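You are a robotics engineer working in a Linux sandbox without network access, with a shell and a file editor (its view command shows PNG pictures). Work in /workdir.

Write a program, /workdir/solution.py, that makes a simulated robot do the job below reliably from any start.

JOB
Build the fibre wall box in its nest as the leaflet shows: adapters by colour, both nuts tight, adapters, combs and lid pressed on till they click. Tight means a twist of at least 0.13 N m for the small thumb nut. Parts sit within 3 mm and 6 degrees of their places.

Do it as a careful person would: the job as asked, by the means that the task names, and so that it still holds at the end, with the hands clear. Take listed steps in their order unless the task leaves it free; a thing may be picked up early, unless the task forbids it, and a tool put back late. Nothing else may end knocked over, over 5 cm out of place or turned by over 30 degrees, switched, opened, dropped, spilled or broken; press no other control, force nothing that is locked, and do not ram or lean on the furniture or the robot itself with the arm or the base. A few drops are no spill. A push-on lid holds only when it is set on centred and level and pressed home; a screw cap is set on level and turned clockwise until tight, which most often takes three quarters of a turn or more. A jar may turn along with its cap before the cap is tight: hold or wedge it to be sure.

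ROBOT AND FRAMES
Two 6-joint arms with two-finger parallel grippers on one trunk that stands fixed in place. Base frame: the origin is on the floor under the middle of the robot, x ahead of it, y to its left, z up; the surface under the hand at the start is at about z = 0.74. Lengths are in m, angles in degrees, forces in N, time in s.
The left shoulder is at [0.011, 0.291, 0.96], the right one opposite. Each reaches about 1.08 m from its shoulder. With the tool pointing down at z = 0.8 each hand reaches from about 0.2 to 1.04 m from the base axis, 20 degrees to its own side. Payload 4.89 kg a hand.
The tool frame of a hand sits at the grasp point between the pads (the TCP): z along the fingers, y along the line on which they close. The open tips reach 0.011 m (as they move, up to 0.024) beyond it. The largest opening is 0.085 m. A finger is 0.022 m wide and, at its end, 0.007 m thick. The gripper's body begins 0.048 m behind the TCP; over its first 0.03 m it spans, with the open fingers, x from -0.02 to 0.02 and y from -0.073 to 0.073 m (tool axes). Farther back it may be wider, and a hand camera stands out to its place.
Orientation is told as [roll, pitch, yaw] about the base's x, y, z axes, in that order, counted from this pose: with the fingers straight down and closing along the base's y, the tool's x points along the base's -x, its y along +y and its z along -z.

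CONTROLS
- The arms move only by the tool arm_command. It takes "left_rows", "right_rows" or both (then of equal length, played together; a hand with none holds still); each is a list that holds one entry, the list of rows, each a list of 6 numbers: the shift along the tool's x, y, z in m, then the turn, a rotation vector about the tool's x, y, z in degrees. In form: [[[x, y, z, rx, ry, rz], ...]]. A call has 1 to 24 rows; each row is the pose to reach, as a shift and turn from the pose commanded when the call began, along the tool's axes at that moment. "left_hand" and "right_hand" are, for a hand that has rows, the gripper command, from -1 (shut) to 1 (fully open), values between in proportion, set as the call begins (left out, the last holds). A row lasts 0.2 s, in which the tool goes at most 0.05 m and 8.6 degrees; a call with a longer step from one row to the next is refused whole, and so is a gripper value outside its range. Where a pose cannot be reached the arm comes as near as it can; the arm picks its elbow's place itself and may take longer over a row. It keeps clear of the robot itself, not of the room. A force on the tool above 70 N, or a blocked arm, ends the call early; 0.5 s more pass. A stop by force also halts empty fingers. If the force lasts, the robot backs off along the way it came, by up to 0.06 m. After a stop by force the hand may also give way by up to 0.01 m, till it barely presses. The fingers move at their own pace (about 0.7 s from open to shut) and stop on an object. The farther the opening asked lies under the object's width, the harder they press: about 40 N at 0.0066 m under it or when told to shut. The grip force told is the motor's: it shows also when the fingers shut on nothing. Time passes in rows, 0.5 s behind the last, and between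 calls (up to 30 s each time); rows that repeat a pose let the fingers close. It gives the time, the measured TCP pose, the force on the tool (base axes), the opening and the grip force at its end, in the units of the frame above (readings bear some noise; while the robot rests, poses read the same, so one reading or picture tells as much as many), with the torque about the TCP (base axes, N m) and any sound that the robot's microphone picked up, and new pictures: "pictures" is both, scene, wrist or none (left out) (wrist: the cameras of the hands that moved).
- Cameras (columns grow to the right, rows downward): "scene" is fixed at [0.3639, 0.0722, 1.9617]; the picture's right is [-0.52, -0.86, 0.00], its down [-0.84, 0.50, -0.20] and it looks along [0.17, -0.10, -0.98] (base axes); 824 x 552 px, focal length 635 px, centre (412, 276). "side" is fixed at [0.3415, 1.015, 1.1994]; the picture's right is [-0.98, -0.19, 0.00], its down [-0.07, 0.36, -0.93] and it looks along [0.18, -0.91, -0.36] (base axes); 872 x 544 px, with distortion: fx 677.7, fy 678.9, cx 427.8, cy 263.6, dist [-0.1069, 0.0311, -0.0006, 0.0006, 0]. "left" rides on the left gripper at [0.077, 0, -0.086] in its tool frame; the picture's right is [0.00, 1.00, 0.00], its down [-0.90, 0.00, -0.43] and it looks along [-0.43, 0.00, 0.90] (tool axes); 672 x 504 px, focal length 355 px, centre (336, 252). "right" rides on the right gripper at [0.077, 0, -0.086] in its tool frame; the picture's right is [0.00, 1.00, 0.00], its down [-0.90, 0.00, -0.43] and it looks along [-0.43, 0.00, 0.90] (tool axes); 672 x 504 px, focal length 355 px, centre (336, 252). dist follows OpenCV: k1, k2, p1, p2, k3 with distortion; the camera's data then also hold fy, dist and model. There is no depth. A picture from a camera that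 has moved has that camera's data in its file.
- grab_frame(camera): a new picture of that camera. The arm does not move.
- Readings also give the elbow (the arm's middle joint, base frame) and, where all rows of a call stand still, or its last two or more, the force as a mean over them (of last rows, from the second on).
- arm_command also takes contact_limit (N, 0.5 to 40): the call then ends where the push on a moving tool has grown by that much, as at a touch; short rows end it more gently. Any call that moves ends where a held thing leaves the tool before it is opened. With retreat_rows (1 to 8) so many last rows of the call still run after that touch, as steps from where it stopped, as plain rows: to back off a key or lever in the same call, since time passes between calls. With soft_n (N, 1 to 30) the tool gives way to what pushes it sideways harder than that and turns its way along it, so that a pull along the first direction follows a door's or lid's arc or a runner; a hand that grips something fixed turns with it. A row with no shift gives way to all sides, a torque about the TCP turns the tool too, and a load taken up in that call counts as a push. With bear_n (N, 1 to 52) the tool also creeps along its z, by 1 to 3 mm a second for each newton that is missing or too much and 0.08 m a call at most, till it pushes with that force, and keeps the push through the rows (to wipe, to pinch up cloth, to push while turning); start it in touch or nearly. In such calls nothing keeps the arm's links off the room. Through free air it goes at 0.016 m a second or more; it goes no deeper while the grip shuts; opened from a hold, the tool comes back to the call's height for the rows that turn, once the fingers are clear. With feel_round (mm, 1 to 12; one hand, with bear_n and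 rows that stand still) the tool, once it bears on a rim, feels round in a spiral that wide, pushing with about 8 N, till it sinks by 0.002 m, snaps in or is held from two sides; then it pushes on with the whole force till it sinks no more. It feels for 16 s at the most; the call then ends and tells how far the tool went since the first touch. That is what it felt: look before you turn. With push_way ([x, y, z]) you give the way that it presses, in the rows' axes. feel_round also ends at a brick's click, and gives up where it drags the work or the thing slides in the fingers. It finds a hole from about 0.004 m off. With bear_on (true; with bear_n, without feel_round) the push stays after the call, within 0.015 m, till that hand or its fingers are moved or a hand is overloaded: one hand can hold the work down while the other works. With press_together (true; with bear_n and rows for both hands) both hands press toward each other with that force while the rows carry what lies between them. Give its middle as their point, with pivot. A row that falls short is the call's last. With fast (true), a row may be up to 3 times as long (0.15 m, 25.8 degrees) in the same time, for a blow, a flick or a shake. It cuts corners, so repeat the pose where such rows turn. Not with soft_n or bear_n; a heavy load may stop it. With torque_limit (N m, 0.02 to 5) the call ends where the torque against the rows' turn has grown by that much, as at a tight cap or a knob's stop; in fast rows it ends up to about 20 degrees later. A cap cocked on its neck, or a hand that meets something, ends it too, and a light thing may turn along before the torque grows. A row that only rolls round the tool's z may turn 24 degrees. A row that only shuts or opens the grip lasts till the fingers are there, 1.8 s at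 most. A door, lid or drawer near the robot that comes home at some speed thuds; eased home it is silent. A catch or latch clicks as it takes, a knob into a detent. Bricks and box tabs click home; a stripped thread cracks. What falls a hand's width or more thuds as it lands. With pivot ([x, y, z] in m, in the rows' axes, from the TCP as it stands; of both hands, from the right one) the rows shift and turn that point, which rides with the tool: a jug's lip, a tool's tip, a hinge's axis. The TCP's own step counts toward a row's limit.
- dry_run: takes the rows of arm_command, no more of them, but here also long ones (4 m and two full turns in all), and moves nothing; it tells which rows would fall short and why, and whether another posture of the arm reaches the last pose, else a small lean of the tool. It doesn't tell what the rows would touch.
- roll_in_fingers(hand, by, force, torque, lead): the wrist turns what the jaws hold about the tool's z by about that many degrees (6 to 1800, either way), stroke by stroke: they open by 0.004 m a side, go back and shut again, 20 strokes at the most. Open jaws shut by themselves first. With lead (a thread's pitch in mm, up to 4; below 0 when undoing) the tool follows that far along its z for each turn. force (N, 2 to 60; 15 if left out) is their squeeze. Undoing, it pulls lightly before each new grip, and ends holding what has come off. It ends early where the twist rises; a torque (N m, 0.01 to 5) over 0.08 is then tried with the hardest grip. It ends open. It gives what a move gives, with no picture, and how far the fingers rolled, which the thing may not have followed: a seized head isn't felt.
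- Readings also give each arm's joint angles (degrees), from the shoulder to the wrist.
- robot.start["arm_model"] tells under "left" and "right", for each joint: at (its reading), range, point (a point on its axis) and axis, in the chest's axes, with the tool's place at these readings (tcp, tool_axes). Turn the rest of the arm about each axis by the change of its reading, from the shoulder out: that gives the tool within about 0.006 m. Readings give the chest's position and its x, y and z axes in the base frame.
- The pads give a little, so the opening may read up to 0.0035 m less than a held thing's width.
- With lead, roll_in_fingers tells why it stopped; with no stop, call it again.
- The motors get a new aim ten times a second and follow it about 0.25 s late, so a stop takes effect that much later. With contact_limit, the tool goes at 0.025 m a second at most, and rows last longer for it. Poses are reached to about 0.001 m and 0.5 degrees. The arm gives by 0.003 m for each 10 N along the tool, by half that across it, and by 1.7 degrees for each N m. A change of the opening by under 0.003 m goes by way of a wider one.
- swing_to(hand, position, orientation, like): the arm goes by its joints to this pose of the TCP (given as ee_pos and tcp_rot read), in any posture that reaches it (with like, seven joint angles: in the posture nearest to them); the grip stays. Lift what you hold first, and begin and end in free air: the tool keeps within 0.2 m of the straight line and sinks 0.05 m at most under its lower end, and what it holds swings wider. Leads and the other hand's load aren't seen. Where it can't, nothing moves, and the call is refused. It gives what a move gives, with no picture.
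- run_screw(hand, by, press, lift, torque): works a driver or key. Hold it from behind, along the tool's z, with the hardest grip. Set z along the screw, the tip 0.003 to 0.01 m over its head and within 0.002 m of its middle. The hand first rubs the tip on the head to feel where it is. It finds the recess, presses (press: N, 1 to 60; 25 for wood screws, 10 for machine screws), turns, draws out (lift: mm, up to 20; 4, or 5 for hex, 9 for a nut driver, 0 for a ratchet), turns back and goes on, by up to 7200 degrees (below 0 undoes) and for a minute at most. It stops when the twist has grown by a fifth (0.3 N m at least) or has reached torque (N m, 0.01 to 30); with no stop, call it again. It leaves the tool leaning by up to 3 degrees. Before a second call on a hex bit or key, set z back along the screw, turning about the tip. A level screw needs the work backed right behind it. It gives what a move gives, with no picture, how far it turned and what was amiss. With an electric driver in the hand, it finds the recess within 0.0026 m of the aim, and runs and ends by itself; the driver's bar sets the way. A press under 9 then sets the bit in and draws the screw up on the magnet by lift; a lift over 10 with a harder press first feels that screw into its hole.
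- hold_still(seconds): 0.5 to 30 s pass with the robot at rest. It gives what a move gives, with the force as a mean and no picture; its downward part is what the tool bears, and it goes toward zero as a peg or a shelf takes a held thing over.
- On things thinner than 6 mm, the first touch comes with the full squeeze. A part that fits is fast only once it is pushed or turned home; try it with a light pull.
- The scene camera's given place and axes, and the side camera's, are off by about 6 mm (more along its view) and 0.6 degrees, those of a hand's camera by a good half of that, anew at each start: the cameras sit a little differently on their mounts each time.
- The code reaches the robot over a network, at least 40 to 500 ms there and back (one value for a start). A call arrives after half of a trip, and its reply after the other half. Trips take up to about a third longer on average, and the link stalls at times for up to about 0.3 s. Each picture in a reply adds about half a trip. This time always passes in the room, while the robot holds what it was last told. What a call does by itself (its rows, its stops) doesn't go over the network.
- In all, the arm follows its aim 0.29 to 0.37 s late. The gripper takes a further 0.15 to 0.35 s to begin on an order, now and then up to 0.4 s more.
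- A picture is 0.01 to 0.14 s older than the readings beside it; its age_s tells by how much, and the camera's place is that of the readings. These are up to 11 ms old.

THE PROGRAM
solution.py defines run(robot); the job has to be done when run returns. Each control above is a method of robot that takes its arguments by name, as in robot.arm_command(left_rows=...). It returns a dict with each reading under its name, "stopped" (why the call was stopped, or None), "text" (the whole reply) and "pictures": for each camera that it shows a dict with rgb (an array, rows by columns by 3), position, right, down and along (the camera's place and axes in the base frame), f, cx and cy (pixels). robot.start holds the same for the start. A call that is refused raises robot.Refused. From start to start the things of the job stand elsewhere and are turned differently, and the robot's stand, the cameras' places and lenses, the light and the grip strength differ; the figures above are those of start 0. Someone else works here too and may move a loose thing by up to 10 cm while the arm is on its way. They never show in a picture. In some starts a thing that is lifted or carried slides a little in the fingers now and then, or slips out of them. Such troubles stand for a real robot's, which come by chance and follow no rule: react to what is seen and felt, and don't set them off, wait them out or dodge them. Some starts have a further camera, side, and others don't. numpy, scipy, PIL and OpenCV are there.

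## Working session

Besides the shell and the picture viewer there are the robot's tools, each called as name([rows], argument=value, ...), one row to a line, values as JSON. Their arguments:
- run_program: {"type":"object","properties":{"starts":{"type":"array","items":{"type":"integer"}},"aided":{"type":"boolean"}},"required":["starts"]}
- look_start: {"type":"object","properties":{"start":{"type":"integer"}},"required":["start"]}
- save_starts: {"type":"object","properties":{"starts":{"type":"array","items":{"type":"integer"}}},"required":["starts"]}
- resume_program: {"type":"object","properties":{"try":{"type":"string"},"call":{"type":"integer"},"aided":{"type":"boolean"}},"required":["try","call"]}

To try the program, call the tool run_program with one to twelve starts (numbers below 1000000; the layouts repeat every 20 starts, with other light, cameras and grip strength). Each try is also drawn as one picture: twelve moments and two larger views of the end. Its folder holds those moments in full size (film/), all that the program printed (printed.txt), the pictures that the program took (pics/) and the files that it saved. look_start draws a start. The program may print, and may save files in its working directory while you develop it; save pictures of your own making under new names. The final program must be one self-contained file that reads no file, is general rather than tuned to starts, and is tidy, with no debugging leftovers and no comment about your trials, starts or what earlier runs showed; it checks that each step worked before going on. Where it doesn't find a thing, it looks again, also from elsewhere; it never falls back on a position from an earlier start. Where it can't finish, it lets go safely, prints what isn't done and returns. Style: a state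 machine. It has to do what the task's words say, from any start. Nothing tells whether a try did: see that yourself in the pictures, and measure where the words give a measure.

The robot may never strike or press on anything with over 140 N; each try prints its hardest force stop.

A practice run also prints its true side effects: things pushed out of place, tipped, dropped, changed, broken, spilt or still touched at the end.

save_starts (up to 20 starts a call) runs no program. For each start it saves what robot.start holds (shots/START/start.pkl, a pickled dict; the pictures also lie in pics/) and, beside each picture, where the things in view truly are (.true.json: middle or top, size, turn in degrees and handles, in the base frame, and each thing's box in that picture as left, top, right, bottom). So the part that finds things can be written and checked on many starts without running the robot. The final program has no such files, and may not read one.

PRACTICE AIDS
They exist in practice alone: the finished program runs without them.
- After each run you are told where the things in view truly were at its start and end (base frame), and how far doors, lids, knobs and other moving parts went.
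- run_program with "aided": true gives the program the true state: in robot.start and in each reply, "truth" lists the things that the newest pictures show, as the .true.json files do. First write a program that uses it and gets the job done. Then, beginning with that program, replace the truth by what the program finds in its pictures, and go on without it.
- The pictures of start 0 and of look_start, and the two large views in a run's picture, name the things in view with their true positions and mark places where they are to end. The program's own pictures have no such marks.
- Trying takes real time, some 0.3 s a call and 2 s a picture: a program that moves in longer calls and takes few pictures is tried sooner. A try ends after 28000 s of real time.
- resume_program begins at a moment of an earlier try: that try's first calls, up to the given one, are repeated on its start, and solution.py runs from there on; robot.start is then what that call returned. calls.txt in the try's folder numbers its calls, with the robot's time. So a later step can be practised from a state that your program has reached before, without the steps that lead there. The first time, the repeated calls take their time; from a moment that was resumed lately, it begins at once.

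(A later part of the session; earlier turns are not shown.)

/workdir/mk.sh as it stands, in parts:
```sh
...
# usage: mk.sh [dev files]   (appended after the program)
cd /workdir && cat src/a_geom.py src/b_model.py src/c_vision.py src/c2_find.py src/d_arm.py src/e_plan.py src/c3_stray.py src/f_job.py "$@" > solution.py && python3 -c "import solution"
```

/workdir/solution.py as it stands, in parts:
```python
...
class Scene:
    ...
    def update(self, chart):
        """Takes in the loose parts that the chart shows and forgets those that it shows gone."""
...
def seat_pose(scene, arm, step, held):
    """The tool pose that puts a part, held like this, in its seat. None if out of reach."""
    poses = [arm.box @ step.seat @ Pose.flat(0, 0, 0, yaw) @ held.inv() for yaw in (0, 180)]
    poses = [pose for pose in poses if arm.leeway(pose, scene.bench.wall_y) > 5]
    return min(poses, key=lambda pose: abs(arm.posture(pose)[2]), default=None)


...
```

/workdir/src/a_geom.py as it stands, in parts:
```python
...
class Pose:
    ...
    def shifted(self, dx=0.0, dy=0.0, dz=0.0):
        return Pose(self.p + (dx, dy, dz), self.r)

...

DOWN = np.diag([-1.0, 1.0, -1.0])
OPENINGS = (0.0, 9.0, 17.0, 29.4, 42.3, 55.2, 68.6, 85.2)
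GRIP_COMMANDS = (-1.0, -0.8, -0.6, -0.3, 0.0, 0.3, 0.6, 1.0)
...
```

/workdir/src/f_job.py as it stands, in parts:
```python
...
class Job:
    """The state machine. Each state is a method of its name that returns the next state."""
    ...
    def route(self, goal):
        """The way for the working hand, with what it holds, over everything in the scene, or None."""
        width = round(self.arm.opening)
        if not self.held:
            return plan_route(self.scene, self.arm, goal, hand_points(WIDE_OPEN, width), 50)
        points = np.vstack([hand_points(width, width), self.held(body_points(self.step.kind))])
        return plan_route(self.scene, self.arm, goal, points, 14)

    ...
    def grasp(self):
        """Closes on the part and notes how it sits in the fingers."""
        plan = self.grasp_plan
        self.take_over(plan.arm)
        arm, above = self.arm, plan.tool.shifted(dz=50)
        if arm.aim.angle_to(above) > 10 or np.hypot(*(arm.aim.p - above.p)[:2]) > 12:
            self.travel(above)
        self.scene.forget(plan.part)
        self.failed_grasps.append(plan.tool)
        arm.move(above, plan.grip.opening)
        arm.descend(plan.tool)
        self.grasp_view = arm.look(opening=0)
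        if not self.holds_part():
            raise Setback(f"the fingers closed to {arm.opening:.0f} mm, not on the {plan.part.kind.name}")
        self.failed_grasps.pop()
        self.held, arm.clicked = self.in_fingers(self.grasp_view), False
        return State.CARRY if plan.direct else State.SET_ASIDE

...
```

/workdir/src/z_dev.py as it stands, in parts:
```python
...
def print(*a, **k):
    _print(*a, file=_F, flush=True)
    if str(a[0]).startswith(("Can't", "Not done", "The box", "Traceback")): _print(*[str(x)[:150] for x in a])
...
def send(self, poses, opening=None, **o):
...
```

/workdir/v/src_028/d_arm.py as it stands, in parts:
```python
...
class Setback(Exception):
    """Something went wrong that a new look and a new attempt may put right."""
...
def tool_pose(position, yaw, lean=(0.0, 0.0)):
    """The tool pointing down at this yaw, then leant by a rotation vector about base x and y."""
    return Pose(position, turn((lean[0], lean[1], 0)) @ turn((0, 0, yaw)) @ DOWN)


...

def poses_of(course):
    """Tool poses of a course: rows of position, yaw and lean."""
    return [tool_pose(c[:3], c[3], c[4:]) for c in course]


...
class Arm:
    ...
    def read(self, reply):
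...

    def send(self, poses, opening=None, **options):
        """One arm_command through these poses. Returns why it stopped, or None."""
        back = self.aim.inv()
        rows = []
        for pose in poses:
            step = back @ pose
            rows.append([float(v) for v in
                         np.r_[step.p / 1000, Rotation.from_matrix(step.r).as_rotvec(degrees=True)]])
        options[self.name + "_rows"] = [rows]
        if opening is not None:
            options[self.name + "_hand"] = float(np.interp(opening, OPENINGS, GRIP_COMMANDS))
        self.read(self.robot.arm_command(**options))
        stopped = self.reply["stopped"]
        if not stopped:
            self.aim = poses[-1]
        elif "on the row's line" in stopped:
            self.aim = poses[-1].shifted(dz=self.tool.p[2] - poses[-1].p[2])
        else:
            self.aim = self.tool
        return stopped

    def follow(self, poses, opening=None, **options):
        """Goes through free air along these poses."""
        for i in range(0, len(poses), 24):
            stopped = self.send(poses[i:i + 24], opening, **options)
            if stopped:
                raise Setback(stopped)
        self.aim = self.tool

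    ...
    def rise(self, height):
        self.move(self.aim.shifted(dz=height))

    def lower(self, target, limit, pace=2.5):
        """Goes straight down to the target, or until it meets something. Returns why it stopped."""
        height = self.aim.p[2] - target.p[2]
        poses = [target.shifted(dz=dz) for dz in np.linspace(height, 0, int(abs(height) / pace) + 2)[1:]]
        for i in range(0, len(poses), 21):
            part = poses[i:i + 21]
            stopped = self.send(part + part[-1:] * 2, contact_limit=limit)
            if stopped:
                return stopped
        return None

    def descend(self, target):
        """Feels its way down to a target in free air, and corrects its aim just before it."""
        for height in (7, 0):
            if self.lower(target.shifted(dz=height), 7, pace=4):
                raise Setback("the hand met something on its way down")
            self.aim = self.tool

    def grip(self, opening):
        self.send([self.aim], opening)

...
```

View /workdir/v/a.png

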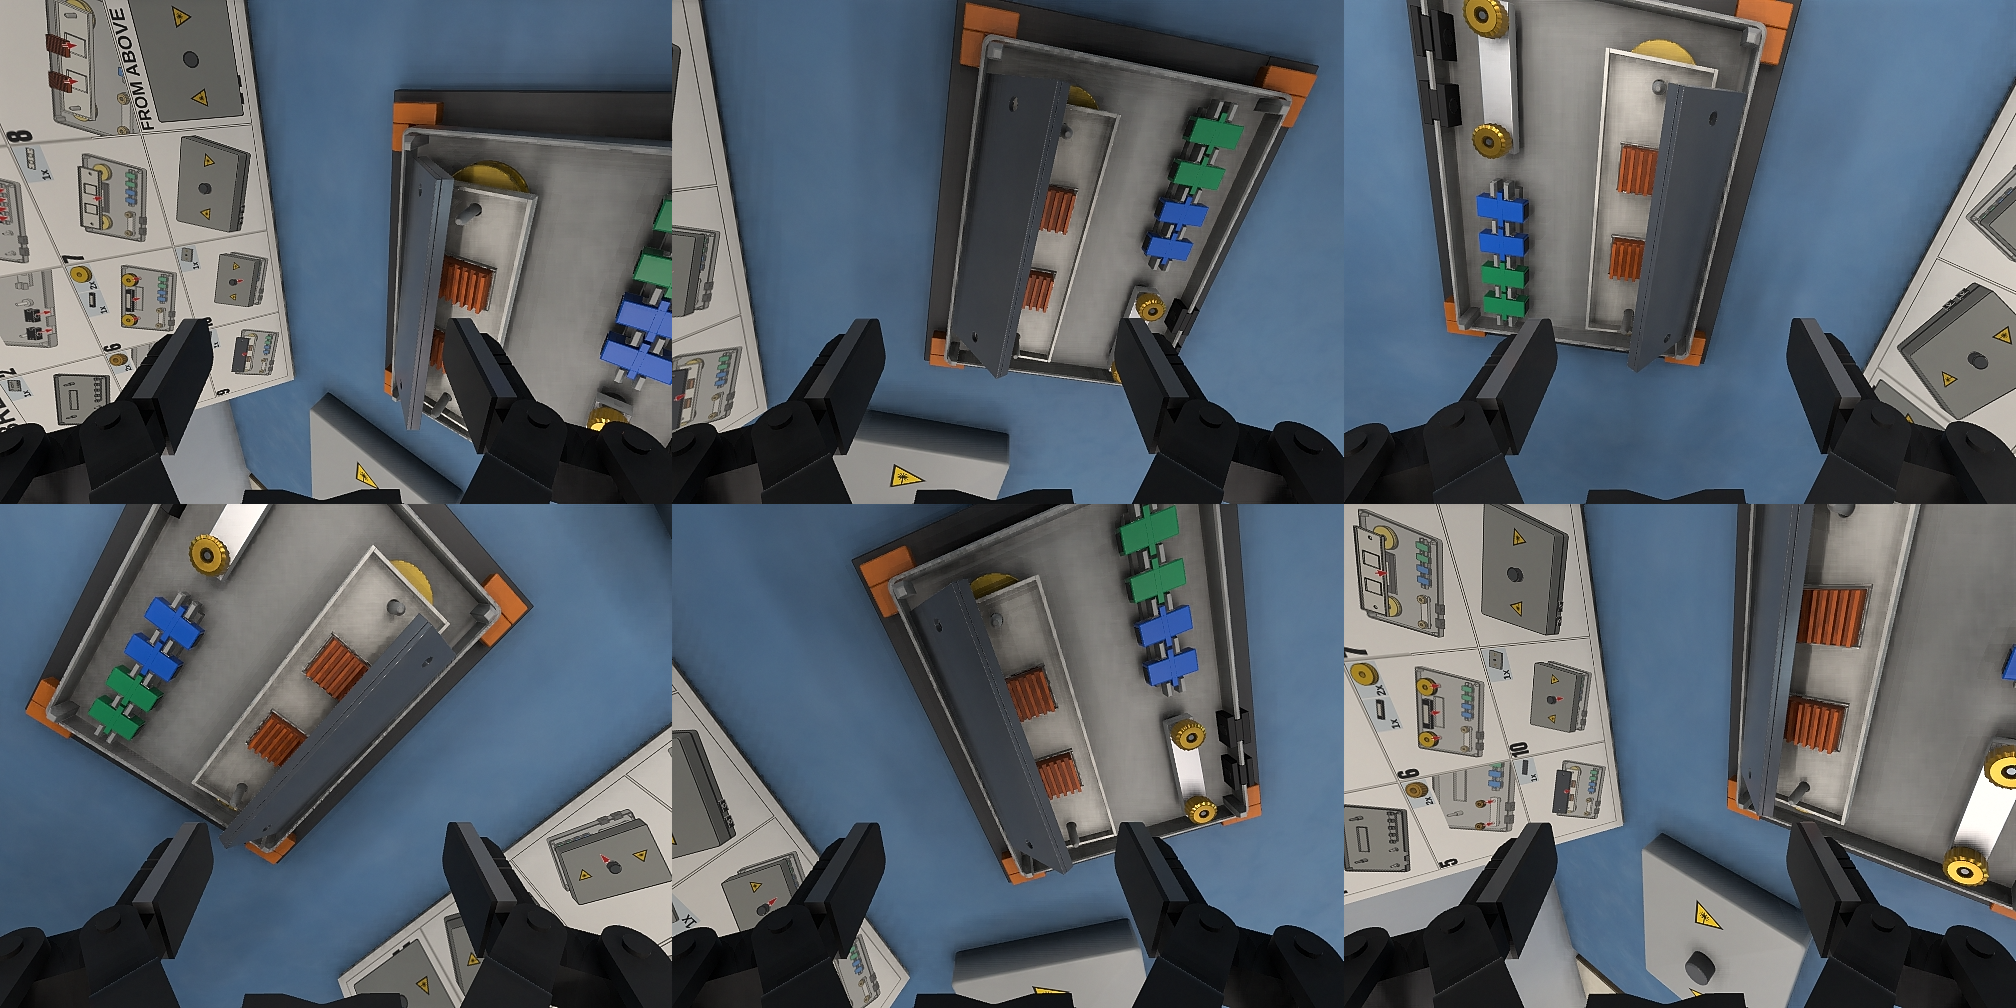

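```bash
cd /workdir && cp -r src v/src_030 && python3 - <<'EOF'
def sub(f,a,b):
    s=open(f).read(); assert s.count(a)==1,(f,a,s.count(a)); open(f,'w').write(s.replace(a,b))
sub('src/a_geom.py','''DOWN = np.diag([-1.0, 1.0, -1.0])
''','''UP = np.array([0.0, 0.0, 1.0])
DOWN = np.diag([-1.0, 1.0, -1.0])
''')
sub('src/d_arm.py','''def poses_of(course):''','''def way_out(tool):
    """The steepest way up on which the open fingers pass what lies between them."""
    way = UP - tool.r[2, 1] * tool.r[:, 1]
    return way / np.linalg.norm(way)


def poses_of(course):''')
sub('src/d_arm.py','''    def send(self, poses, opening=None, **options):''','''    def send(self, poses, opening=None, way=UP, **options):''')
sub('src/d_arm.py','''            self.aim = poses[-1].shifted(dz=self.tool.p[2] - poses[-1].p[2])''','''            self.aim = poses[-1].shifted(*(self.tool.p - poses[-1].p) @ way * way)''')
sub('src/d_arm.py','''    def lower(self, target, limit, pace=2.5):
        """Goes straight down to the target, or until it meets something. Returns why it stopped."""
        height = self.aim.p[2] - target.p[2]
        poses = [target.shifted(dz=dz) for dz in np.linspace(height, 0, int(abs(height) / pace) + 2)[1:]]
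        for i in range(0, len(poses), 21):
            part = poses[i:i + 21]
            stopped = self.send(part + part[-1:] * 2, contact_limit=limit)''','''    def lower(self, target, limit, pace=2.5, way=UP):
        """Goes straight down to the target, or until it meets something. Returns why it stopped."""
        height = (self.aim.p - target.p) @ way
        poses = [target.shifted(*h * way) for h in np.linspace(height, 0, int(abs(height) / pace) + 2)[1:]]
        for i in range(0, len(poses), 21):
            part = poses[i:i + 21]
            stopped = self.send(part + part[-1:] * 2, way=way, contact_limit=limit)''')
sub('src/d_arm.py','''        for height in (7, 0):
            if self.lower(target.shifted(dz=height), 7, pace=4):''','''        way = way_out(target)
        for height in (7, 0):
            if self.lower(target.shifted(*height * way), 7, pace=4, way=way):''')
sub('src/f_job.py','''plan.tool.shifted(dz=50)''','''plan.tool.shifted(*50 * way_out(plan.tool))''')
EOF
cat > ex/wedge.py <<'EOF'


# dev: only some steps; forced drops beside the seat so that parts land askew in the box
KEEP = ('splitter', 'spool 1', 'spool 2', 'cassette', 'cassette cover')
STEPS = [s for s in STEPS if s.name in KEEP]
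FATE = {}
_carry = Job.carry
def carry(self):
    arm, step = self.arm, self.step
    if not FATE:
        b = arm.box.p; rng = FATE['rng'] = np.random.default_rng(int(abs(b[0] * 1000 + b[1] * 77777)))
        FATE.update({'splitter': 1, 'spool 1': 1, 'spool 2': 0, 'cassette': 1, 'cassette cover': 2})
    if not FATE[step.name]: return _carry(self)
    FATE[step.name] -= 1; rng = FATE['rng']
    self.seat = seat_pose(self.scene, arm, step, self.held); width = round(arm.opening)
    dx, dy = rng.choice([-1, 1]) * rng.uniform(8, 30), rng.uniform(-15, 15)
    rows = self.route(self.seat.shifted(dx, dy, step.entry + 14)) or self.route(self.seat.shifted(-abs(dx), dy, step.entry + 14))
    print('FORCED drop', step.name, round(dx), round(dy))
    arm.follow(rows); arm.send([arm.aim], opening=width + 22); arm.rise(25); arm.grip(0)
    raise Setback('forced drop')
Job.carry = carry
ATTEMPTS_PER_STEP = 30
EOF
./mk.sh src/z_dev.py ex/wedge.py; python3 -c "
import solution as s, numpy as np
t=s.tool_pose((0,0,0),30,(20,30)); print(s.way_out(t), s.way_out(t)@t.r[:,1], s.way_out(s.tool_pose((0,0,0),0,(0,30))))"
```

```text
[ 0.2 -0.5  0.8] -4.802593474875878e-17 [0. 0. 1.]
```

```bash
cd /workdir && sed -i 's/plan.tool.shifted(\*50 \* way_out(plan.tool))/plan.tool.shifted(dz=50)/' src/f_job.py && diff -r src v/src_030 | grep -v "^Only" | head -60; ./mk.sh src/z_dev.py ex/wedge.py
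```

```text
diff -r src/a_geom.py v/src_030/a_geom.py
199d198
< UP = np.array([0.0, 0.0, 1.0])
diff -r src/d_arm.py v/src_030/d_arm.py
30,35d29
< def way_out(tool):
<     """The steepest way up on which the open fingers pass what lies between them."""
<     way = UP - tool.r[2, 1] * tool.r[:, 1]
<     return way / np.linalg.norm(way)
< 
< 
120c114
<     def send(self, poses, opening=None, way=UP, **options):
---
>     def send(self, poses, opening=None, **options):
136c130
<             self.aim = poses[-1].shifted(*(self.tool.p - poses[-1].p) @ way * way)
---
>             self.aim = poses[-1].shifted(dz=self.tool.p[2] - poses[-1].p[2])
155c149
<     def lower(self, target, limit, pace=2.5, way=UP):
---
>     def lower(self, target, limit, pace=2.5):
157,158c151,152
<         height = (self.aim.p - target.p) @ way
<         poses = [target.shifted(*h * way) for h in np.linspace(height, 0, int(abs(height) / pace) + 2)[1:]]
---
>         height = self.aim.p[2] - target.p[2]
>         poses = [target.shifted(dz=dz) for dz in np.linspace(height, 0, int(abs(height) / pace) + 2)[1:]]
161c155
<             stopped = self.send(part + part[-1:] * 2, way=way, contact_limit=limit)
---
>             stopped = self.send(part + part[-1:] * 2, contact_limit=limit)
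168d161
<         way = way_out(target)
170c163
<             if self.lower(target.shifted(*height * way), 7, pace=4, way=way):
---
>             if self.lower(target.shifted(dz=height), 7, pace=4):
```

run_program(starts=[420,423,426,428,431,433,435,437], aided=true)

```text
start 420: the program ran to its end; ended at 1406 s after 562 calls; force stops 0; side effects: none; picture: runs/031_start420/film.png
truly, at the start (base frame, m): cable grommet middle [0.388, -0.058, 0.747], turned 78.0 degrees; cable grommet middle [0.535, -0.246, 0.747], turned -106.0 degrees; fibre spool middle [0.472, -0.027, 0.747], turned 103.0 degrees; fibre spool middle [0.534, -0.411, 0.747], turned 31.0 degrees; splitter module middle [0.726, -0.373, 0.746], turned 86.0 degrees; cable clamp bar middle [0.451, 0.081, 0.744], turned 140.0 degrees; white splice cassette middle [0.878, -0.335, 0.744], turned -95.0 degrees; cassette cover middle [0.796, -0.051, 0.744], turned -104.0 degrees; blue adapter middle [0.68, -0.186, 0.745], turned -114.0 degrees; blue adapter middle [0.538, -0.173, 0.745], turned 112.0 degrees; green adapter middle [0.531, -0.324, 0.745], turned 179.0 degrees; green adapter middle [0.618, -0.12, 0.745], turned -59.0 degrees; small thumb nut middle [0.644, 0.393, 0.746], turned -126.0 degrees; small thumb nut middle [0.418, 0.411, 0.746], turned 50.0 degrees; splice comb middle [0.443, -0.185, 0.745], turned -41.0 degrees; splice comb middle [0.603, -0.362, 0.745], turned -165.0 degrees
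truly, at the end (base frame, m): cable grommet middle [0.388, -0.058, 0.747], turned 78.0 degrees; cable grommet middle [0.535, -0.246, 0.747], turned -106.0 degrees; fibre spool middle [0.683, 0.117, 0.757], turned 15.0 degrees; fibre spool middle [0.683, -0.027, 0.757], turned -149.0 degrees; splitter module middle [0.683, 0.045, 0.756], turned -90.0 degrees; cable clamp bar middle [0.451, 0.081, 0.744], turned 140.0 degrees; white splice cassette middle [0.682, 0.045, 0.769], turned -90.0 degrees; cassette cover middle [0.568, 0.247, 0.768], turned 3.0 degrees; blue adapter middle [0.68, -0.186, 0.745], turned -114.0 degrees; blue adapter middle [0.538, -0.173, 0.745], turned 112.0 degrees; green adapter middle [0.531, -0.324, 0.745], turned 179.0 degrees; green adapter middle [0.618, -0.12, 0.745], turned -59.0 degrees; small thumb nut middle [0.644, 0.393, 0.746], turned -126.0 degrees; small thumb nut middle [0.418, 0.411, 0.746], turned 50.0 degrees; splice comb middle [0.443, -0.185, 0.745], turned -41.0 degrees; splice comb middle [0.603, -0.362, 0.745], turned -165.0 degrees
Can't go on: too many attempts at one step
Not done: cassette cover

start 423: the program ran to its end; ended at 1042 s after 392 calls; force stops 0; side effects: none; picture: runs/031_start423/film.png
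truly, at the start (base frame, m): cable grommet middle [0.538, 0.129, 0.747], turned -50.0 degrees; cable grommet middle [0.797, -0.456, 0.747], turned 33.0 degrees; fibre spool middle [0.876, -0.375, 0.747], turned 122.0 degrees; fibre spool middle [0.599, 0.133, 0.747], turned -24.0 degrees; splitter module middle [0.549, -0.41, 0.746], turned 77.0 degrees; cable clamp bar middle [0.692, 0.258, 0.744], turned -109.0 degrees; white splice cassette middle [0.939, -0.28, 0.744], turned -174.0 degrees; cassette cover middle [0.904, 0.006, 0.744], turned 108.0 degrees; blue adapter middle [0.786, -0.202, 0.745], turned -157.0 degrees; blue adapter middle [0.723, -0.248, 0.745], turned -107.0 degrees; green adapter middle [0.627, -0.316, 0.745], turned -118.0 degrees; green adapter middle [0.612, -0.122, 0.745], turned 65.0 degrees; small thumb nut middle [0.517, 0.224, 0.746], turned 177.0 degrees; small thumb nut middle [0.468, 0.283, 0.746], turned 103.0 degrees; splice comb middle [0.47, -0.118, 0.745], turned 142.0 degrees; splice comb middle [0.651, -0.367, 0.745], turned 123.0 degrees
truly, at the end (base frame, m): cable grommet middle [0.538, 0.129, 0.747], turned -50.0 degrees; cable grommet middle [0.797, -0.456, 0.747], turned 33.0 degrees; fibre spool middle [0.783, -0.027, 0.757], turned -148.0 degrees; fibre spool middle [0.783, 0.117, 0.757], turned -50.0 degrees; splitter module middle [0.783, 0.045, 0.756], turned -90.0 degrees; cable clamp bar middle [0.692, 0.258, 0.744], turned -109.0 degrees; white splice cassette middle [0.783, 0.045, 0.769], turned -90.0 degrees; cassette cover middle [0.783, 0.044, 0.778], turned -90.0 degrees; blue adapter middle [0.786, -0.202, 0.745], turned -157.0 degrees; blue adapter middle [0.723, -0.248, 0.745], turned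 -107.0 degrees; green adapter middle [0.627, -0.316, 0.745], turned -118.0 degrees; green adapter middle [0.612, -0.122, 0.745], turned 65.0 degrees; small thumb nut middle [0.517, 0.224, 0.746], turned 177.0 degrees; small thumb nut middle [0.468, 0.283, 0.746], turned 103.0 degrees; splice comb middle [0.47, -0.118, 0.745], turned 142.0 degrees; splice comb middle [0.651, -0.367, 0.745], turned 123.0 degrees
The box is built.

start 426: the program ran to its end; ended at 1401 s after 574 calls; force stops 0; side effects: none; picture: runs/031_start426/film.png
truly, at the start (base frame, m): cable grommet middle [0.626, 0.042, 0.747], turned 99.0 degrees; cable grommet middle [0.618, -0.416, 0.747], turned -64.0 degrees; fibre spool middle [0.619, -0.057, 0.747], turned 13.0 degrees; fibre spool middle [0.661, -0.271, 0.747], turned 176.0 degrees; splitter module middle [0.53, -0.055, 0.746], turned -71.0 degrees; cable clamp bar middle [0.64, 0.504, 0.744], turned 9.0 degrees; white splice cassette middle [0.866, -0.251, 0.744], turned -104.0 degrees; cassette cover middle [0.894, -0.016, 0.744], turned -88.0 degrees; blue adapter middle [0.781, -0.161, 0.745], turned -156.0 degrees; blue adapter middle [0.628, -0.211, 0.745], turned -149.0 degrees; green adapter middle [0.764, -0.322, 0.745], turned 18.0 degrees; green adapter middle [0.571, -0.138, 0.745], turned -104.0 degrees; small thumb nut middle [0.553, 0.341, 0.746], turned -74.0 degrees; small thumb nut middle [0.475, 0.427, 0.746], turned 27.0 degrees; splice comb middle [0.574, -0.196, 0.745], turned 68.0 degrees; splice comb middle [0.578, -0.29, 0.745], turned 132.0 degrees
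truly, at the end (base frame, m): cable grommet middle [0.626, 0.043, 0.747], turned 99.0 degrees; cable grommet middle [0.618, -0.416, 0.747], turned -64.0 degrees; fibre spool middle [0.784, -0.027, 0.757], turned -77.0 degrees; fibre spool middle [0.784, 0.117, 0.757], turned -87.0 degrees; splitter module middle [0.783, 0.045, 0.756], turned -89.0 degrees; cable clamp bar middle [0.64, 0.504, 0.744], turned 9.0 degrees; white splice cassette middle [0.784, 0.045, 0.769], turned 90.0 degrees; cassette cover middle [0.784, 0.046, 0.778], turned -90.0 degrees; blue adapter middle [0.781, -0.161, 0.745], turned -156.0 degrees; blue adapter middle [0.628, -0.211, 0.745], turned -149.0 degrees; green adapter middle [0.764, -0.322, 0.745], turned 18.0 degrees; green adapter middle [0.571, -0.138, 0.745], turned -104.0 degrees; small thumb nut middle [0.553, 0.341, 0.746], turned -74.0 degrees; small thumb nut middle [0.475, 0.427, 0.746], turned 27.0 degrees; splice comb middle [0.574, -0.196, 0.745], turned 68.0 degrees; splice comb middle [0.578, -0.29, 0.745], turned 132.0 degrees
The box is built.

start 428: the program ran to its end; ended at 1058 s after 397 calls; force stops 0; side effects: none; picture: runs/031_start428/film.png
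truly, at the start (base frame, m): cable grommet middle [0.856, -0.139, 0.747], turned -135.0 degrees; cable grommet middle [0.511, -0.361, 0.747], turned -154.0 degrees; fibre spool middle [0.793, -0.454, 0.747], turned 111.0 degrees; fibre spool middle [0.485, -0.055, 0.747], turned 10.0 degrees; splitter module middle [0.735, -0.345, 0.746], turned -109.0 degrees; cable clamp bar middle [0.495, 0.362, 0.744], turned 33.0 degrees; white splice cassette middle [0.811, -0.291, 0.744], turned -88.0 degrees; cassette cover middle [0.842, 0.022, 0.744], turned -99.0 degrees; blue adapter middle [0.598, -0.156, 0.745], turned -87.0 degrees; blue adapter middle [0.557, -0.319, 0.745], turned -128.0 degrees; green adapter middle [0.558, -0.373, 0.745], turned -94.0 degrees; green adapter middle [0.704, -0.225, 0.745], turned -35.0 degrees; small thumb nut middle [0.515, 0.284, 0.746], turned 32.0 degrees; small thumb nut middle [0.657, 0.473, 0.746], turned -178.0 degrees; splice comb middle [0.548, -0.252, 0.745], turned 7.0 degrees; splice comb middle [0.616, -0.336, 0.745], turned -171.0 degrees
truly, at the end (base frame, m): cable grommet middle [0.856, -0.139, 0.747], turned -135.0 degrees; cable grommet middle [0.511, -0.361, 0.747], turned -154.0 degrees; fibre spool middle [0.733, -0.077, 0.757], turned -72.0 degrees; fibre spool middle [0.733, 0.067, 0.757], turned 29.0 degrees; splitter module middle [0.734, -0.005, 0.756], turned -90.0 degrees; cable clamp bar middle [0.495, 0.362, 0.744], turned 33.0 degrees; white splice cassette middle [0.734, -0.005, 0.769], turned -90.0 degrees; cassette cover middle [0.734, -0.004, 0.778], turned -90.0 degrees; blue adapter middle [0.598, -0.156, 0.745], turned -87.0 degrees; blue adapter middle [0.557, -0.319, 0.745], turned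 -128.0 degrees; green adapter middle [0.558, -0.373, 0.745], turned -94.0 degrees; green adapter middle [0.704, -0.225, 0.745], turned -35.0 degrees; small thumb nut middle [0.515, 0.284, 0.746], turned 32.0 degrees; small thumb nut middle [0.657, 0.473, 0.746], turned -178.0 degrees; splice comb middle [0.548, -0.252, 0.745], turned 7.0 degrees; splice comb middle [0.616, -0.336, 0.745], turned -171.0 degrees
The box is built.

start 431: the program ran to its end; ended at 1351 s after 515 calls; force stops 0; side effects: none; picture: runs/031_start431/film.png
truly, at the start (base frame, m): cable grommet middle [0.826, -0.249, 0.747], turned 112.0 degrees; cable grommet middle [0.944, -0.303, 0.747], turned -139.0 degrees; fibre spool middle [0.65, -0.206, 0.747], turned -89.0 degrees; fibre spool middle [0.552, -0.436, 0.747], turned 40.0 degrees; splitter module middle [0.802, -0.341, 0.746], turned 109.0 degrees; cable clamp bar middle [0.492, 0.272, 0.744], turned 119.0 degrees; white splice cassette middle [0.932, -0.395, 0.744], turned 17.0 degrees; cassette cover middle [0.884, -0.188, 0.744], turned -91.0 degrees; blue adapter middle [0.758, -0.226, 0.745], turned -62.0 degrees; blue adapter middle [0.729, -0.331, 0.745], turned -128.0 degrees; green adapter middle [0.592, -0.353, 0.745], turned -117.0 degrees; green adapter middle [0.642, -0.295, 0.745], turned -81.0 degrees; small thumb nut middle [0.507, 0.155, 0.746], turned 166.0 degrees; small thumb nut middle [0.714, 0.397, 0.746], turned 139.0 degrees; splice comb middle [0.535, -0.291, 0.745], turned 23.0 degrees; splice comb middle [0.631, -0.429, 0.745], turned -168.0 degrees
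truly, at the end (base frame, m): cable grommet middle [0.826, -0.249, 0.747], turned 112.0 degrees; cable grommet middle [0.944, -0.303, 0.747], turned -139.0 degrees; fibre spool middle [0.784, 0.017, 0.757], turned -148.0 degrees; fibre spool middle [0.784, -0.127, 0.757], turned 131.0 degrees; splitter module middle [0.783, -0.055, 0.756], turned -90.0 degrees; cable clamp bar middle [0.492, 0.272, 0.744], turned 119.0 degrees; white splice cassette middle [0.531, -0.054, 0.768], turned 89.0 degrees; cassette cover middle [0.884, -0.188, 0.744], turned -91.0 degrees; blue adapter middle [0.758, -0.226, 0.745], turned -62.0 degrees; blue adapter middle [0.729, -0.331, 0.745], turned -128.0 degrees; green adapter middle [0.592, -0.353, 0.745], turned -117.0 degrees; green adapter middle [0.642, -0.295, 0.745], turned -81.0 degrees; small thumb nut middle [0.507, 0.155, 0.746], turned 166.0 degrees; small thumb nut middle [0.714, 0.397, 0.746], turned 139.0 degrees; splice comb middle [0.535, -0.291, 0.745], turned 23.0 degrees; splice comb middle [0.631, -0.429, 0.745], turned -168.0 degrees
Can't go on: too many attempts at one step
Not done: cassette, cassette cover

start 433: the program ran to its end; ended at 1667 s after 665 calls; force stops 0; side effects: none; picture: runs/031_start433/film.png
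truly, at the start (base frame, m): cable grommet middle [0.651, -0.29, 0.747], turned 168.0 degrees; cable grommet middle [0.616, -0.321, 0.747], turned 179.0 degrees; fibre spool middle [0.996, -0.275, 0.747], turned -117.0 degrees; fibre spool middle [0.661, -0.14, 0.747], turned 8.0 degrees; splitter module middle [0.767, -0.41, 0.746], turned -156.0 degrees; cable clamp bar middle [0.536, 0.107, 0.744], turned 119.0 degrees; white splice cassette middle [0.869, -0.344, 0.744], turned 92.0 degrees; cassette cover middle [0.899, 0.039, 0.744], turned 95.0 degrees; blue adapter middle [0.819, -0.171, 0.745], turned 150.0 degrees; blue adapter middle [0.769, -0.235, 0.745], turned -106.0 degrees; green adapter middle [0.782, -0.323, 0.745], turned -29.0 degrees; green adapter middle [0.696, -0.197, 0.745], turned -102.0 degrees; small thumb nut middle [0.658, 0.211, 0.746], turned 44.0 degrees; small thumb nut middle [0.647, 0.29, 0.746], turned 172.0 degrees; splice comb middle [0.605, -0.251, 0.745], turned 173.0 degrees; splice comb middle [0.545, -0.251, 0.745], turned 154.0 degrees
truly, at the end (base frame, m): cable grommet middle [0.651, -0.29, 0.747], turned 168.0 degrees; cable grommet middle [0.616, -0.321, 0.747], turned 179.0 degrees; fibre spool middle [0.782, -0.027, 0.757], turned -28.0 degrees; fibre spool middle [0.782, 0.117, 0.757], turned 87.0 degrees; splitter module middle [0.783, 0.045, 0.756], turned 90.0 degrees; cable clamp bar middle [0.536, 0.107, 0.744], turned 119.0 degrees; white splice cassette middle [0.782, 0.045, 0.769], turned 90.0 degrees; cassette cover middle [0.585, -0.034, 0.768], turned 93.0 degrees; blue adapter middle [0.819, -0.171, 0.745], turned 150.0 degrees; blue adapter middle [0.769, -0.235, 0.745], turned -106.0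 degrees; green adapter middle [0.782, -0.323, 0.745], turned -29.0 degrees; green adapter middle [0.696, -0.197, 0.745], turned -102.0 degrees; small thumb nut middle [0.658, 0.211, 0.746], turned 44.0 degrees; small thumb nut middle [0.647, 0.29, 0.746], turned 172.0 degrees; splice comb middle [0.605, -0.251, 0.745], turned 173.0 degrees; splice comb middle [0.545, -0.251, 0.745], turned 154.0 degrees
Can't go on: too many attempts at one step
Not done: cassette cover

start 435: the program ran to its end; ended at 906 s after 366 calls; force stops 0; side effects: none; picture: runs/031_start435/film.png
truly, at the start (base frame, m): cable grommet middle [0.565, -0.085, 0.747], turned -103.0 degrees; cable grommet middle [0.564, -0.023, 0.747], turned -73.0 degrees; fibre spool middle [0.471, -0.021, 0.747], turned 153.0 degrees; fibre spool middle [0.728, -0.166, 0.747], turned -81.0 degrees; splitter module middle [0.485, -0.284, 0.746], turned 21.0 degrees; cable clamp bar middle [0.685, 0.209, 0.744], turned 134.0 degrees; white splice cassette middle [0.841, -0.348, 0.744], turned 121.0 degrees; cassette cover middle [0.853, 0.119, 0.744], turned -77.0 degrees; blue adapter middle [0.728, -0.11, 0.745], turned -66.0 degrees; blue adapter middle [0.715, -0.25, 0.745], turned -114.0 degrees; green adapter middle [0.648, -0.361, 0.745], turned -147.0 degrees; green adapter middle [0.652, -0.186, 0.745], turned 50.0 degrees; small thumb nut middle [0.518, 0.274, 0.746], turned -113.0 degrees; small thumb nut middle [0.551, 0.335, 0.746], turned 104.0 degrees; splice comb middle [0.586, -0.168, 0.745], turned 113.0 degrees; splice comb middle [0.598, -0.276, 0.745], turned 125.0 degrees
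truly, at the end (base frame, m): cable grommet middle [0.565, -0.085, 0.747], turned -103.0 degrees; cable grommet middle [0.564, -0.023, 0.747], turned -73.0 degrees; fibre spool middle [0.733, 0.117, 0.757], turned 21.0 degrees; fibre spool middle [0.733, -0.027, 0.757], turned -81.0 degrees; splitter module middle [0.733, 0.045, 0.756], turned -90.0 degrees; cable clamp bar middle [0.685, 0.209, 0.744], turned 134.0 degrees; white splice cassette middle [0.734, 0.044, 0.769], turned 90.0 degrees; cassette cover middle [0.733, 0.044, 0.778], turned -90.0 degrees; blue adapter middle [0.728, -0.11, 0.745], turned -66.0 degrees; blue adapter middle [0.715, -0.25, 0.745], turned -114.0 degrees; green adapter middle [0.648, -0.361, 0.745], turned -147.0 degrees; green adapter middle [0.652, -0.186, 0.745], turned 50.0 degrees; small thumb nut middle [0.518, 0.274, 0.746], turned -113.0 degrees; small thumb nut middle [0.551, 0.335, 0.746], turned 104.0 degrees; splice comb middle [0.586, -0.168, 0.745], turned 113.0 degrees; splice comb middle [0.598, -0.276, 0.745], turned 125.0 degrees
The box is built.

start 437: the program ran to its end; ended at 323 s after 142 calls; force stops 0; side effects: none; picture: runs/031_start437/film.png
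truly, at the start (base frame, m): cable grommet middle [0.61, -0.103, 0.747], turned -9.0 degrees; cable grommet middle [0.669, -0.102, 0.747], turned 34.0 degrees; fibre spool middle [0.555, 0.091, 0.747], turned 175.0 degrees; fibre spool middle [0.892, -0.216, 0.747], turned 87.0 degrees; splitter module middle [0.624, -0.308, 0.746], turned 17.0 degrees; cable clamp bar middle [0.675, 0.472, 0.744], turned 0.0 degrees; white splice cassette middle [0.865, -0.404, 0.744], turned -91.0 degrees; cassette cover middle [0.898, -0.024, 0.744], turned -87.0 degrees; blue adapter middle [0.759, -0.153, 0.745], turned -102.0 degrees; blue adapter middle [0.802, -0.198, 0.745], turned -114.0 degrees; green adapter middle [0.812, -0.263, 0.745], turned 21.0 degrees; green adapter middle [0.77, -0.11, 0.745], turned -77.0 degrees; small thumb nut middle [0.722, 0.208, 0.746], turned 12.0 degrees; small thumb nut middle [0.633, 0.272, 0.746], turned -58.0 degrees; splice comb middle [0.534, -0.149, 0.745], turned -134.0 degrees; splice comb middle [0.664, -0.413, 0.745], turned 2.0 degrees
truly, at the end (base frame, m): cable grommet middle [0.61, -0.103, 0.747], turned -9.0 degrees; cable grommet middle [0.669, -0.102, 0.747], turned 34.0 degrees; fibre spool middle [0.808, 0.127, 0.767], turned 58.0 degrees; fibre spool middle [0.892, -0.216, 0.747], turned 87.0 degrees; splitter module middle [0.783, 0.046, 0.756], turned 90.0 degrees; cable clamp bar middle [0.675, 0.472, 0.744], turned 0.0 degrees; white splice cassette middle [0.865, -0.404, 0.744], turned -91.0 degrees; cassette cover middle [0.898, -0.024, 0.744], turned -87.0 degrees; blue adapter middle [0.759, -0.153, 0.745], turned -102.0 degrees; blue adapter middle [0.802, -0.198, 0.745], turned -114.0 degrees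; green adapter middle [0.812, -0.263, 0.745], turned 21.0 degrees; green adapter middle [0.77, -0.11, 0.745], turned -77.0 degrees; small thumb nut middle [0.722, 0.208, 0.746], turned 12.0 degrees; small thumb nut middle [0.633, 0.272, 0.746], turned -58.0 degrees; splice comb middle [0.534, -0.149, 0.745], turned -134.0 degrees; splice comb middle [0.664, -0.413, 0.745], turned 2.0 degrees
Can't go on: too many attempts at one step
Not done: spool 1, spool 2, cassette, cassette cover
```

```bash
cd /workdir; for s in 420 431 433; do echo == $s; grep -E "^FORCED|^HUNT|^Setback|plan " runs/031_start$s/dev.txt | tail -42 | head -22 | cut -c1-170; done
```

```text
== 420
  plan left [708.5 104.4 752.9] -5.1 13.8 False astray grip [ 0.   0.  22.9] 15 0 lay 0 w 43.9 43.9 52.9 tool tilt 0
HUNT spool (np.False_, 0) [626.4 224.9 742.3 626.4 224.9 742.3]
  plan left [627.  225.8 739.6] -0.0 0.0 True  grip [ 0.   0.  22.9] 0 0 lay 0 w 43.9 43.9 57.9 tool tilt 0
  plan right [ 534.1 -410.8  740.1] -0.0 16.4 False  grip [ 0.   1.3 24.3] -90 8 lay 8 w 43.9 43.9 57.9 tool tilt 8
  plan right [ 467.6 -294.5  740.1] -0.0 0.5 True  grip [ 0.   0.  22.9] -90 0 lay 0 w 43.9 43.9 57.9 tool tilt 0
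  plan right [ 877.5 -334.2  740.1] 84.9 0.5 True  grip [ 0.   0.  21.2] 0 0 lay 0 w 56.0 56.0 70.0 tool tilt 0
FORCED drop cassette -10 1
Setback in CARRY: forced drop
HUNT cassette (np.True_, 16) [ 775.2 -143.8  794.9  672.1   45.8  828.5]
  plan right [639.6  47.5 758.1] 89.6 28.3 False astray grip [46.5  0.  23.7] 0 0 lay 0 w 56.0 56.0 70.0 tool tilt 16
HUNT cassette (np.False_, 0) [487.1 206.6 740.9 487.1 206.6 740.9]
  plan left [487.6 206.3 739.6] 89.4 0.6 True  grip [ 0.   0.  21.2] 0 0 lay 0 w 56.0 56.0 70.0 tool tilt 0
  plan left [796.8 -51.  739.6] 76.3 2.0 True  grip [ 0.   0.  21.3] 180 0 lay 0 w 55.8 55.8 64.8 tool tilt 0
FORCED drop cassette cover -20 12
Setback in CARRY: forced drop
HUNT cassette cover (np.True_, 29) [797.2 -51.1 760.7 662.1  57.7 828.2]
  plan left [651.7  60.5 768.5] 75.2 16.4 False astray grip [15.5  0.  21.3] 0 0 lay 0 w 55.8 55.8 64.8 tool tilt 29
HUNT cassette cover (np.False_, 0) [528.8 225.3 739.1 528.8 225.3 739.1]
  plan left [528.9 225.2 739.6] 30.0 0.2 True  grip [ 0.   0.  21.3] 0 0 lay 0 w 55.8 55.8 69.8 tool tilt 0
FORCED drop cassette cover 24 10
Setback in CARRY: forced drop
HUNT cassette cover None [528.9 224.9 760.9 707.8  55.3 830.3]
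== 431
  plan right [ 802.7 -341.5  740. ] 108.6 0.4 True  grip [ 0.   0.  29.1] 180 0 lay 0 w 19.7 19.7 33.7 tool tilt 0
FORCED drop splitter -26 -8
Setback in CARRY: forced drop
HUNT splitter (np.True_, 0) [ 779.5 -202.6  783.3  756.1  -64.   797.4]
  plan right [758.1 -64.7 749.4] 91.3 12.4 False astray grip [ 0.   0.  29.1] 0 0 lay 0 w 19.7 19.7 33.7 tool tilt 0
HUNT splitter (np.False_, 0) [607.8 -54.2 739.4 607.8 -54.2 739.4]
  plan right [608.5 -55.1 740. ] 91.2 0.4 True  grip [ 0.   0.  29.1] 0 0 lay 0 w 19.7 19.7 33.7 tool tilt 0
  plan right [ 649.7 -206.3  740. ] -0.0 0.5 True  grip [ 0.   0.  22.9] 90 0 lay 0 w 43.9 43.9 57.9 tool tilt 0
FORCED drop spool 1 -18 -4
Setback in CARRY: forced drop
HUNT spool (np.True_, 0) [ 649.2 -205.6  762.2  765.6   12.4  828. ]
  plan right [724.9   0.3 749.4] 50.2 12.6 False astray grip [ 0.   0.  22.9] 30 0 lay 0 w 43.9 43.9 57.9 tool tilt 0
HUNT spool (np.False_, 0) [707.6 124.6 739.5 707.6 124.6 739.5]
  plan left [708.6 124.6 739.4] -0.0 0.1 True  grip [ 0.   0.  22.9] 0 0 lay 0 w 43.9 43.9 57.9 tool tilt 0
  plan right [ 552.2 -436.3  740. ] -0.0 0.1 True  grip [ 0.   0.  22.9] 0 0 lay 0 w 43.9 43.9 57.9 tool tilt 0
  plan right [ 933.1 -395.6  740. ] 16.6 0.1 True  grip [ 0.   0.  21.2] 0 0 lay 0 w 56.0 56.0 70.0 tool tilt 0
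FORCED drop cassette 10 -7
Setback in CARRY: forced drop
HUNT cassette (np.True_, 45) [ 863.2 -228.4  796.2  793.4  -61.9  830.3]
  plan right [804.5 -60.5 769.8] -90.7 57.4 False astray grip [  0.  -35.2   4.4] 151 90 lay 0 w 8.7 8.7 22.7 tool tilt 45
HUNT cassette None [584.  -55.2 766.5 584.  -55.2 766.5]
HUNT cassette (np.True_, 90) [ 748.4 -204.4  739.4  747.3   95.5  739.4]
== 433
  plan right [ 995.8 -275.   739.9] -0.0 17.3 False  grip [-2.3  0.  25. ] 0 15 lay 15 w 43.9 43.9 57.9 tool tilt 15
  plan right [ 727.2 -295.7  739.9] -0.0 0.0 True  grip [ 0.   0.  22.9] 0 0 lay 0 w 43.9 43.9 57.9 tool tilt 0
  plan right [ 869.2 -344.6  739.9] 92.1 0.6 True  grip [ 0.   0.  21.2] 0 0 lay 0 w 56.0 56.0 70.0 tool tilt 0
FORCED drop cassette 10 -3
Setback in CARRY: forced drop
HUNT cassette (np.True_, 45) [ 830.3 -151.1  795.1  791.9   41.5  829.4]
  plan right [803.9  41.7 770. ] -90.5 57.4 False astray grip [  0.  -35.2   4.4] 151 90 lay 0 w 8.7 8.7 22.7 tool tilt 45
HUNT cassette None [582.6 -53.9 767.  582.6 -53.9 767. ]
HUNT cassette (np.True_, 91) [ 746.5 -104.9  739.9  746.3  195.1  739.9]
  plan right [584.7 -53.4 768.1] 98.7 57.4 False astray grip [  0.  -35.2   4.4] 151 90 lay 0 w 8.7 8.7 22.7 tool tilt 1
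HUNT cassette (np.True_, 90) [502.5 -54.4 767.3 502.5 -54.4 767.3]
  plan right [504.8 -54.4 767.9] -129.7 57.4 False astray grip [ 0.  35.2  4.4] 0 90 lay 0 w 8.7 8.7 22.7 tool tilt 0
HUNT cassette (np.False_, 0) [502.  -54.5 766.8 502.  -54.5 766.8]
  plan right [474.7 -54.2 739.9] 89.8 0.4 True  grip [ 0.   0.  21.2] 0 0 lay 0 w 56.0 56.0 70.0 tool tilt 0
  plan left [898.4  39.1 739.9] 95.1 17.8 False  grip [ 1.  -0.  22.6] 180 8 lay 8 w 55.8 55.8 69.8 tool tilt 8
  plan left [586.1 -57.1 739.9] 95.4 0.3 True  grip [ 0.   0.  21.3] 180 0 lay 0 w 55.8 55.8 69.8 tool tilt 0
FORCED drop cassette cover -20 -4
Setback in CARRY: forced drop
HUNT cassette cover (np.True_, 26) [585.3 -56.  761.  762.2  39.9 830. ]
  plan left [733.9  41.3 761.7] -85.0 64.5 False astray grip [-62.    0.   26.3] 180 0 lay 0 w 55.8 55.8 64.8 tool tilt 26
HUNT cassette cover (np.False_, 0) [587.6 -55.9 739.6 587.6 -55.9 739.6]
  plan right [587.7 -56.  739.9] 95.1 0.4 True  grip [ 0.   0.  21.3] 0 0 lay 0 w 55.8 55.8 69.8 tool tilt 0
```

```bash
cd /workdir && grep -E "^FORCED|^HUNT|^Setback|plan |hunt fit|fit insp" runs/031_start437/dev.txt | sed -n '/FORCED drop spool/,$p' | head -24 | cut -c1-170; python3 - <<'EOF'
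from PIL import Image
import glob,os
W=Image.new('RGB',(672*3,504))
for i,s in enumerate((420,431,437)):
    P=sorted(p for p in glob.glob(f'runs/031_start{s}/pics/*.png'))
    W.paste(Image.open(P[-2]).convert('RGB'),(i*672,0))
W.save('v/a.png')
EOF
```

```text
FORCED drop spool 1 9 5
Setback in CARRY: forced drop
     fit inspect spool 1 d[0. 0. 0.] tilt0.0 a0.0 s0.00 views 0 clicked False
Setback in SEARCH: no free way for the arm
Setback in SEARCH: no free way for the arm
Setback in APPROACH: no free way for the arm
Setback in APPROACH: no free way for the arm
Setback in APPROACH: no free way for the arm
Setback in APPROACH: no free way for the arm
Setback in APPROACH: no free way for the arm
Setback in APPROACH: no free way for the arm
Setback in APPROACH: no free way for the arm
Setback in APPROACH: no free way for the arm
Setback in APPROACH: no free way for the arm
Setback in APPROACH: no free way for the arm
Setback in APPROACH: no free way for the arm
Setback in APPROACH: no free way for the arm
Setback in LEAVE: no free way for the arm
```

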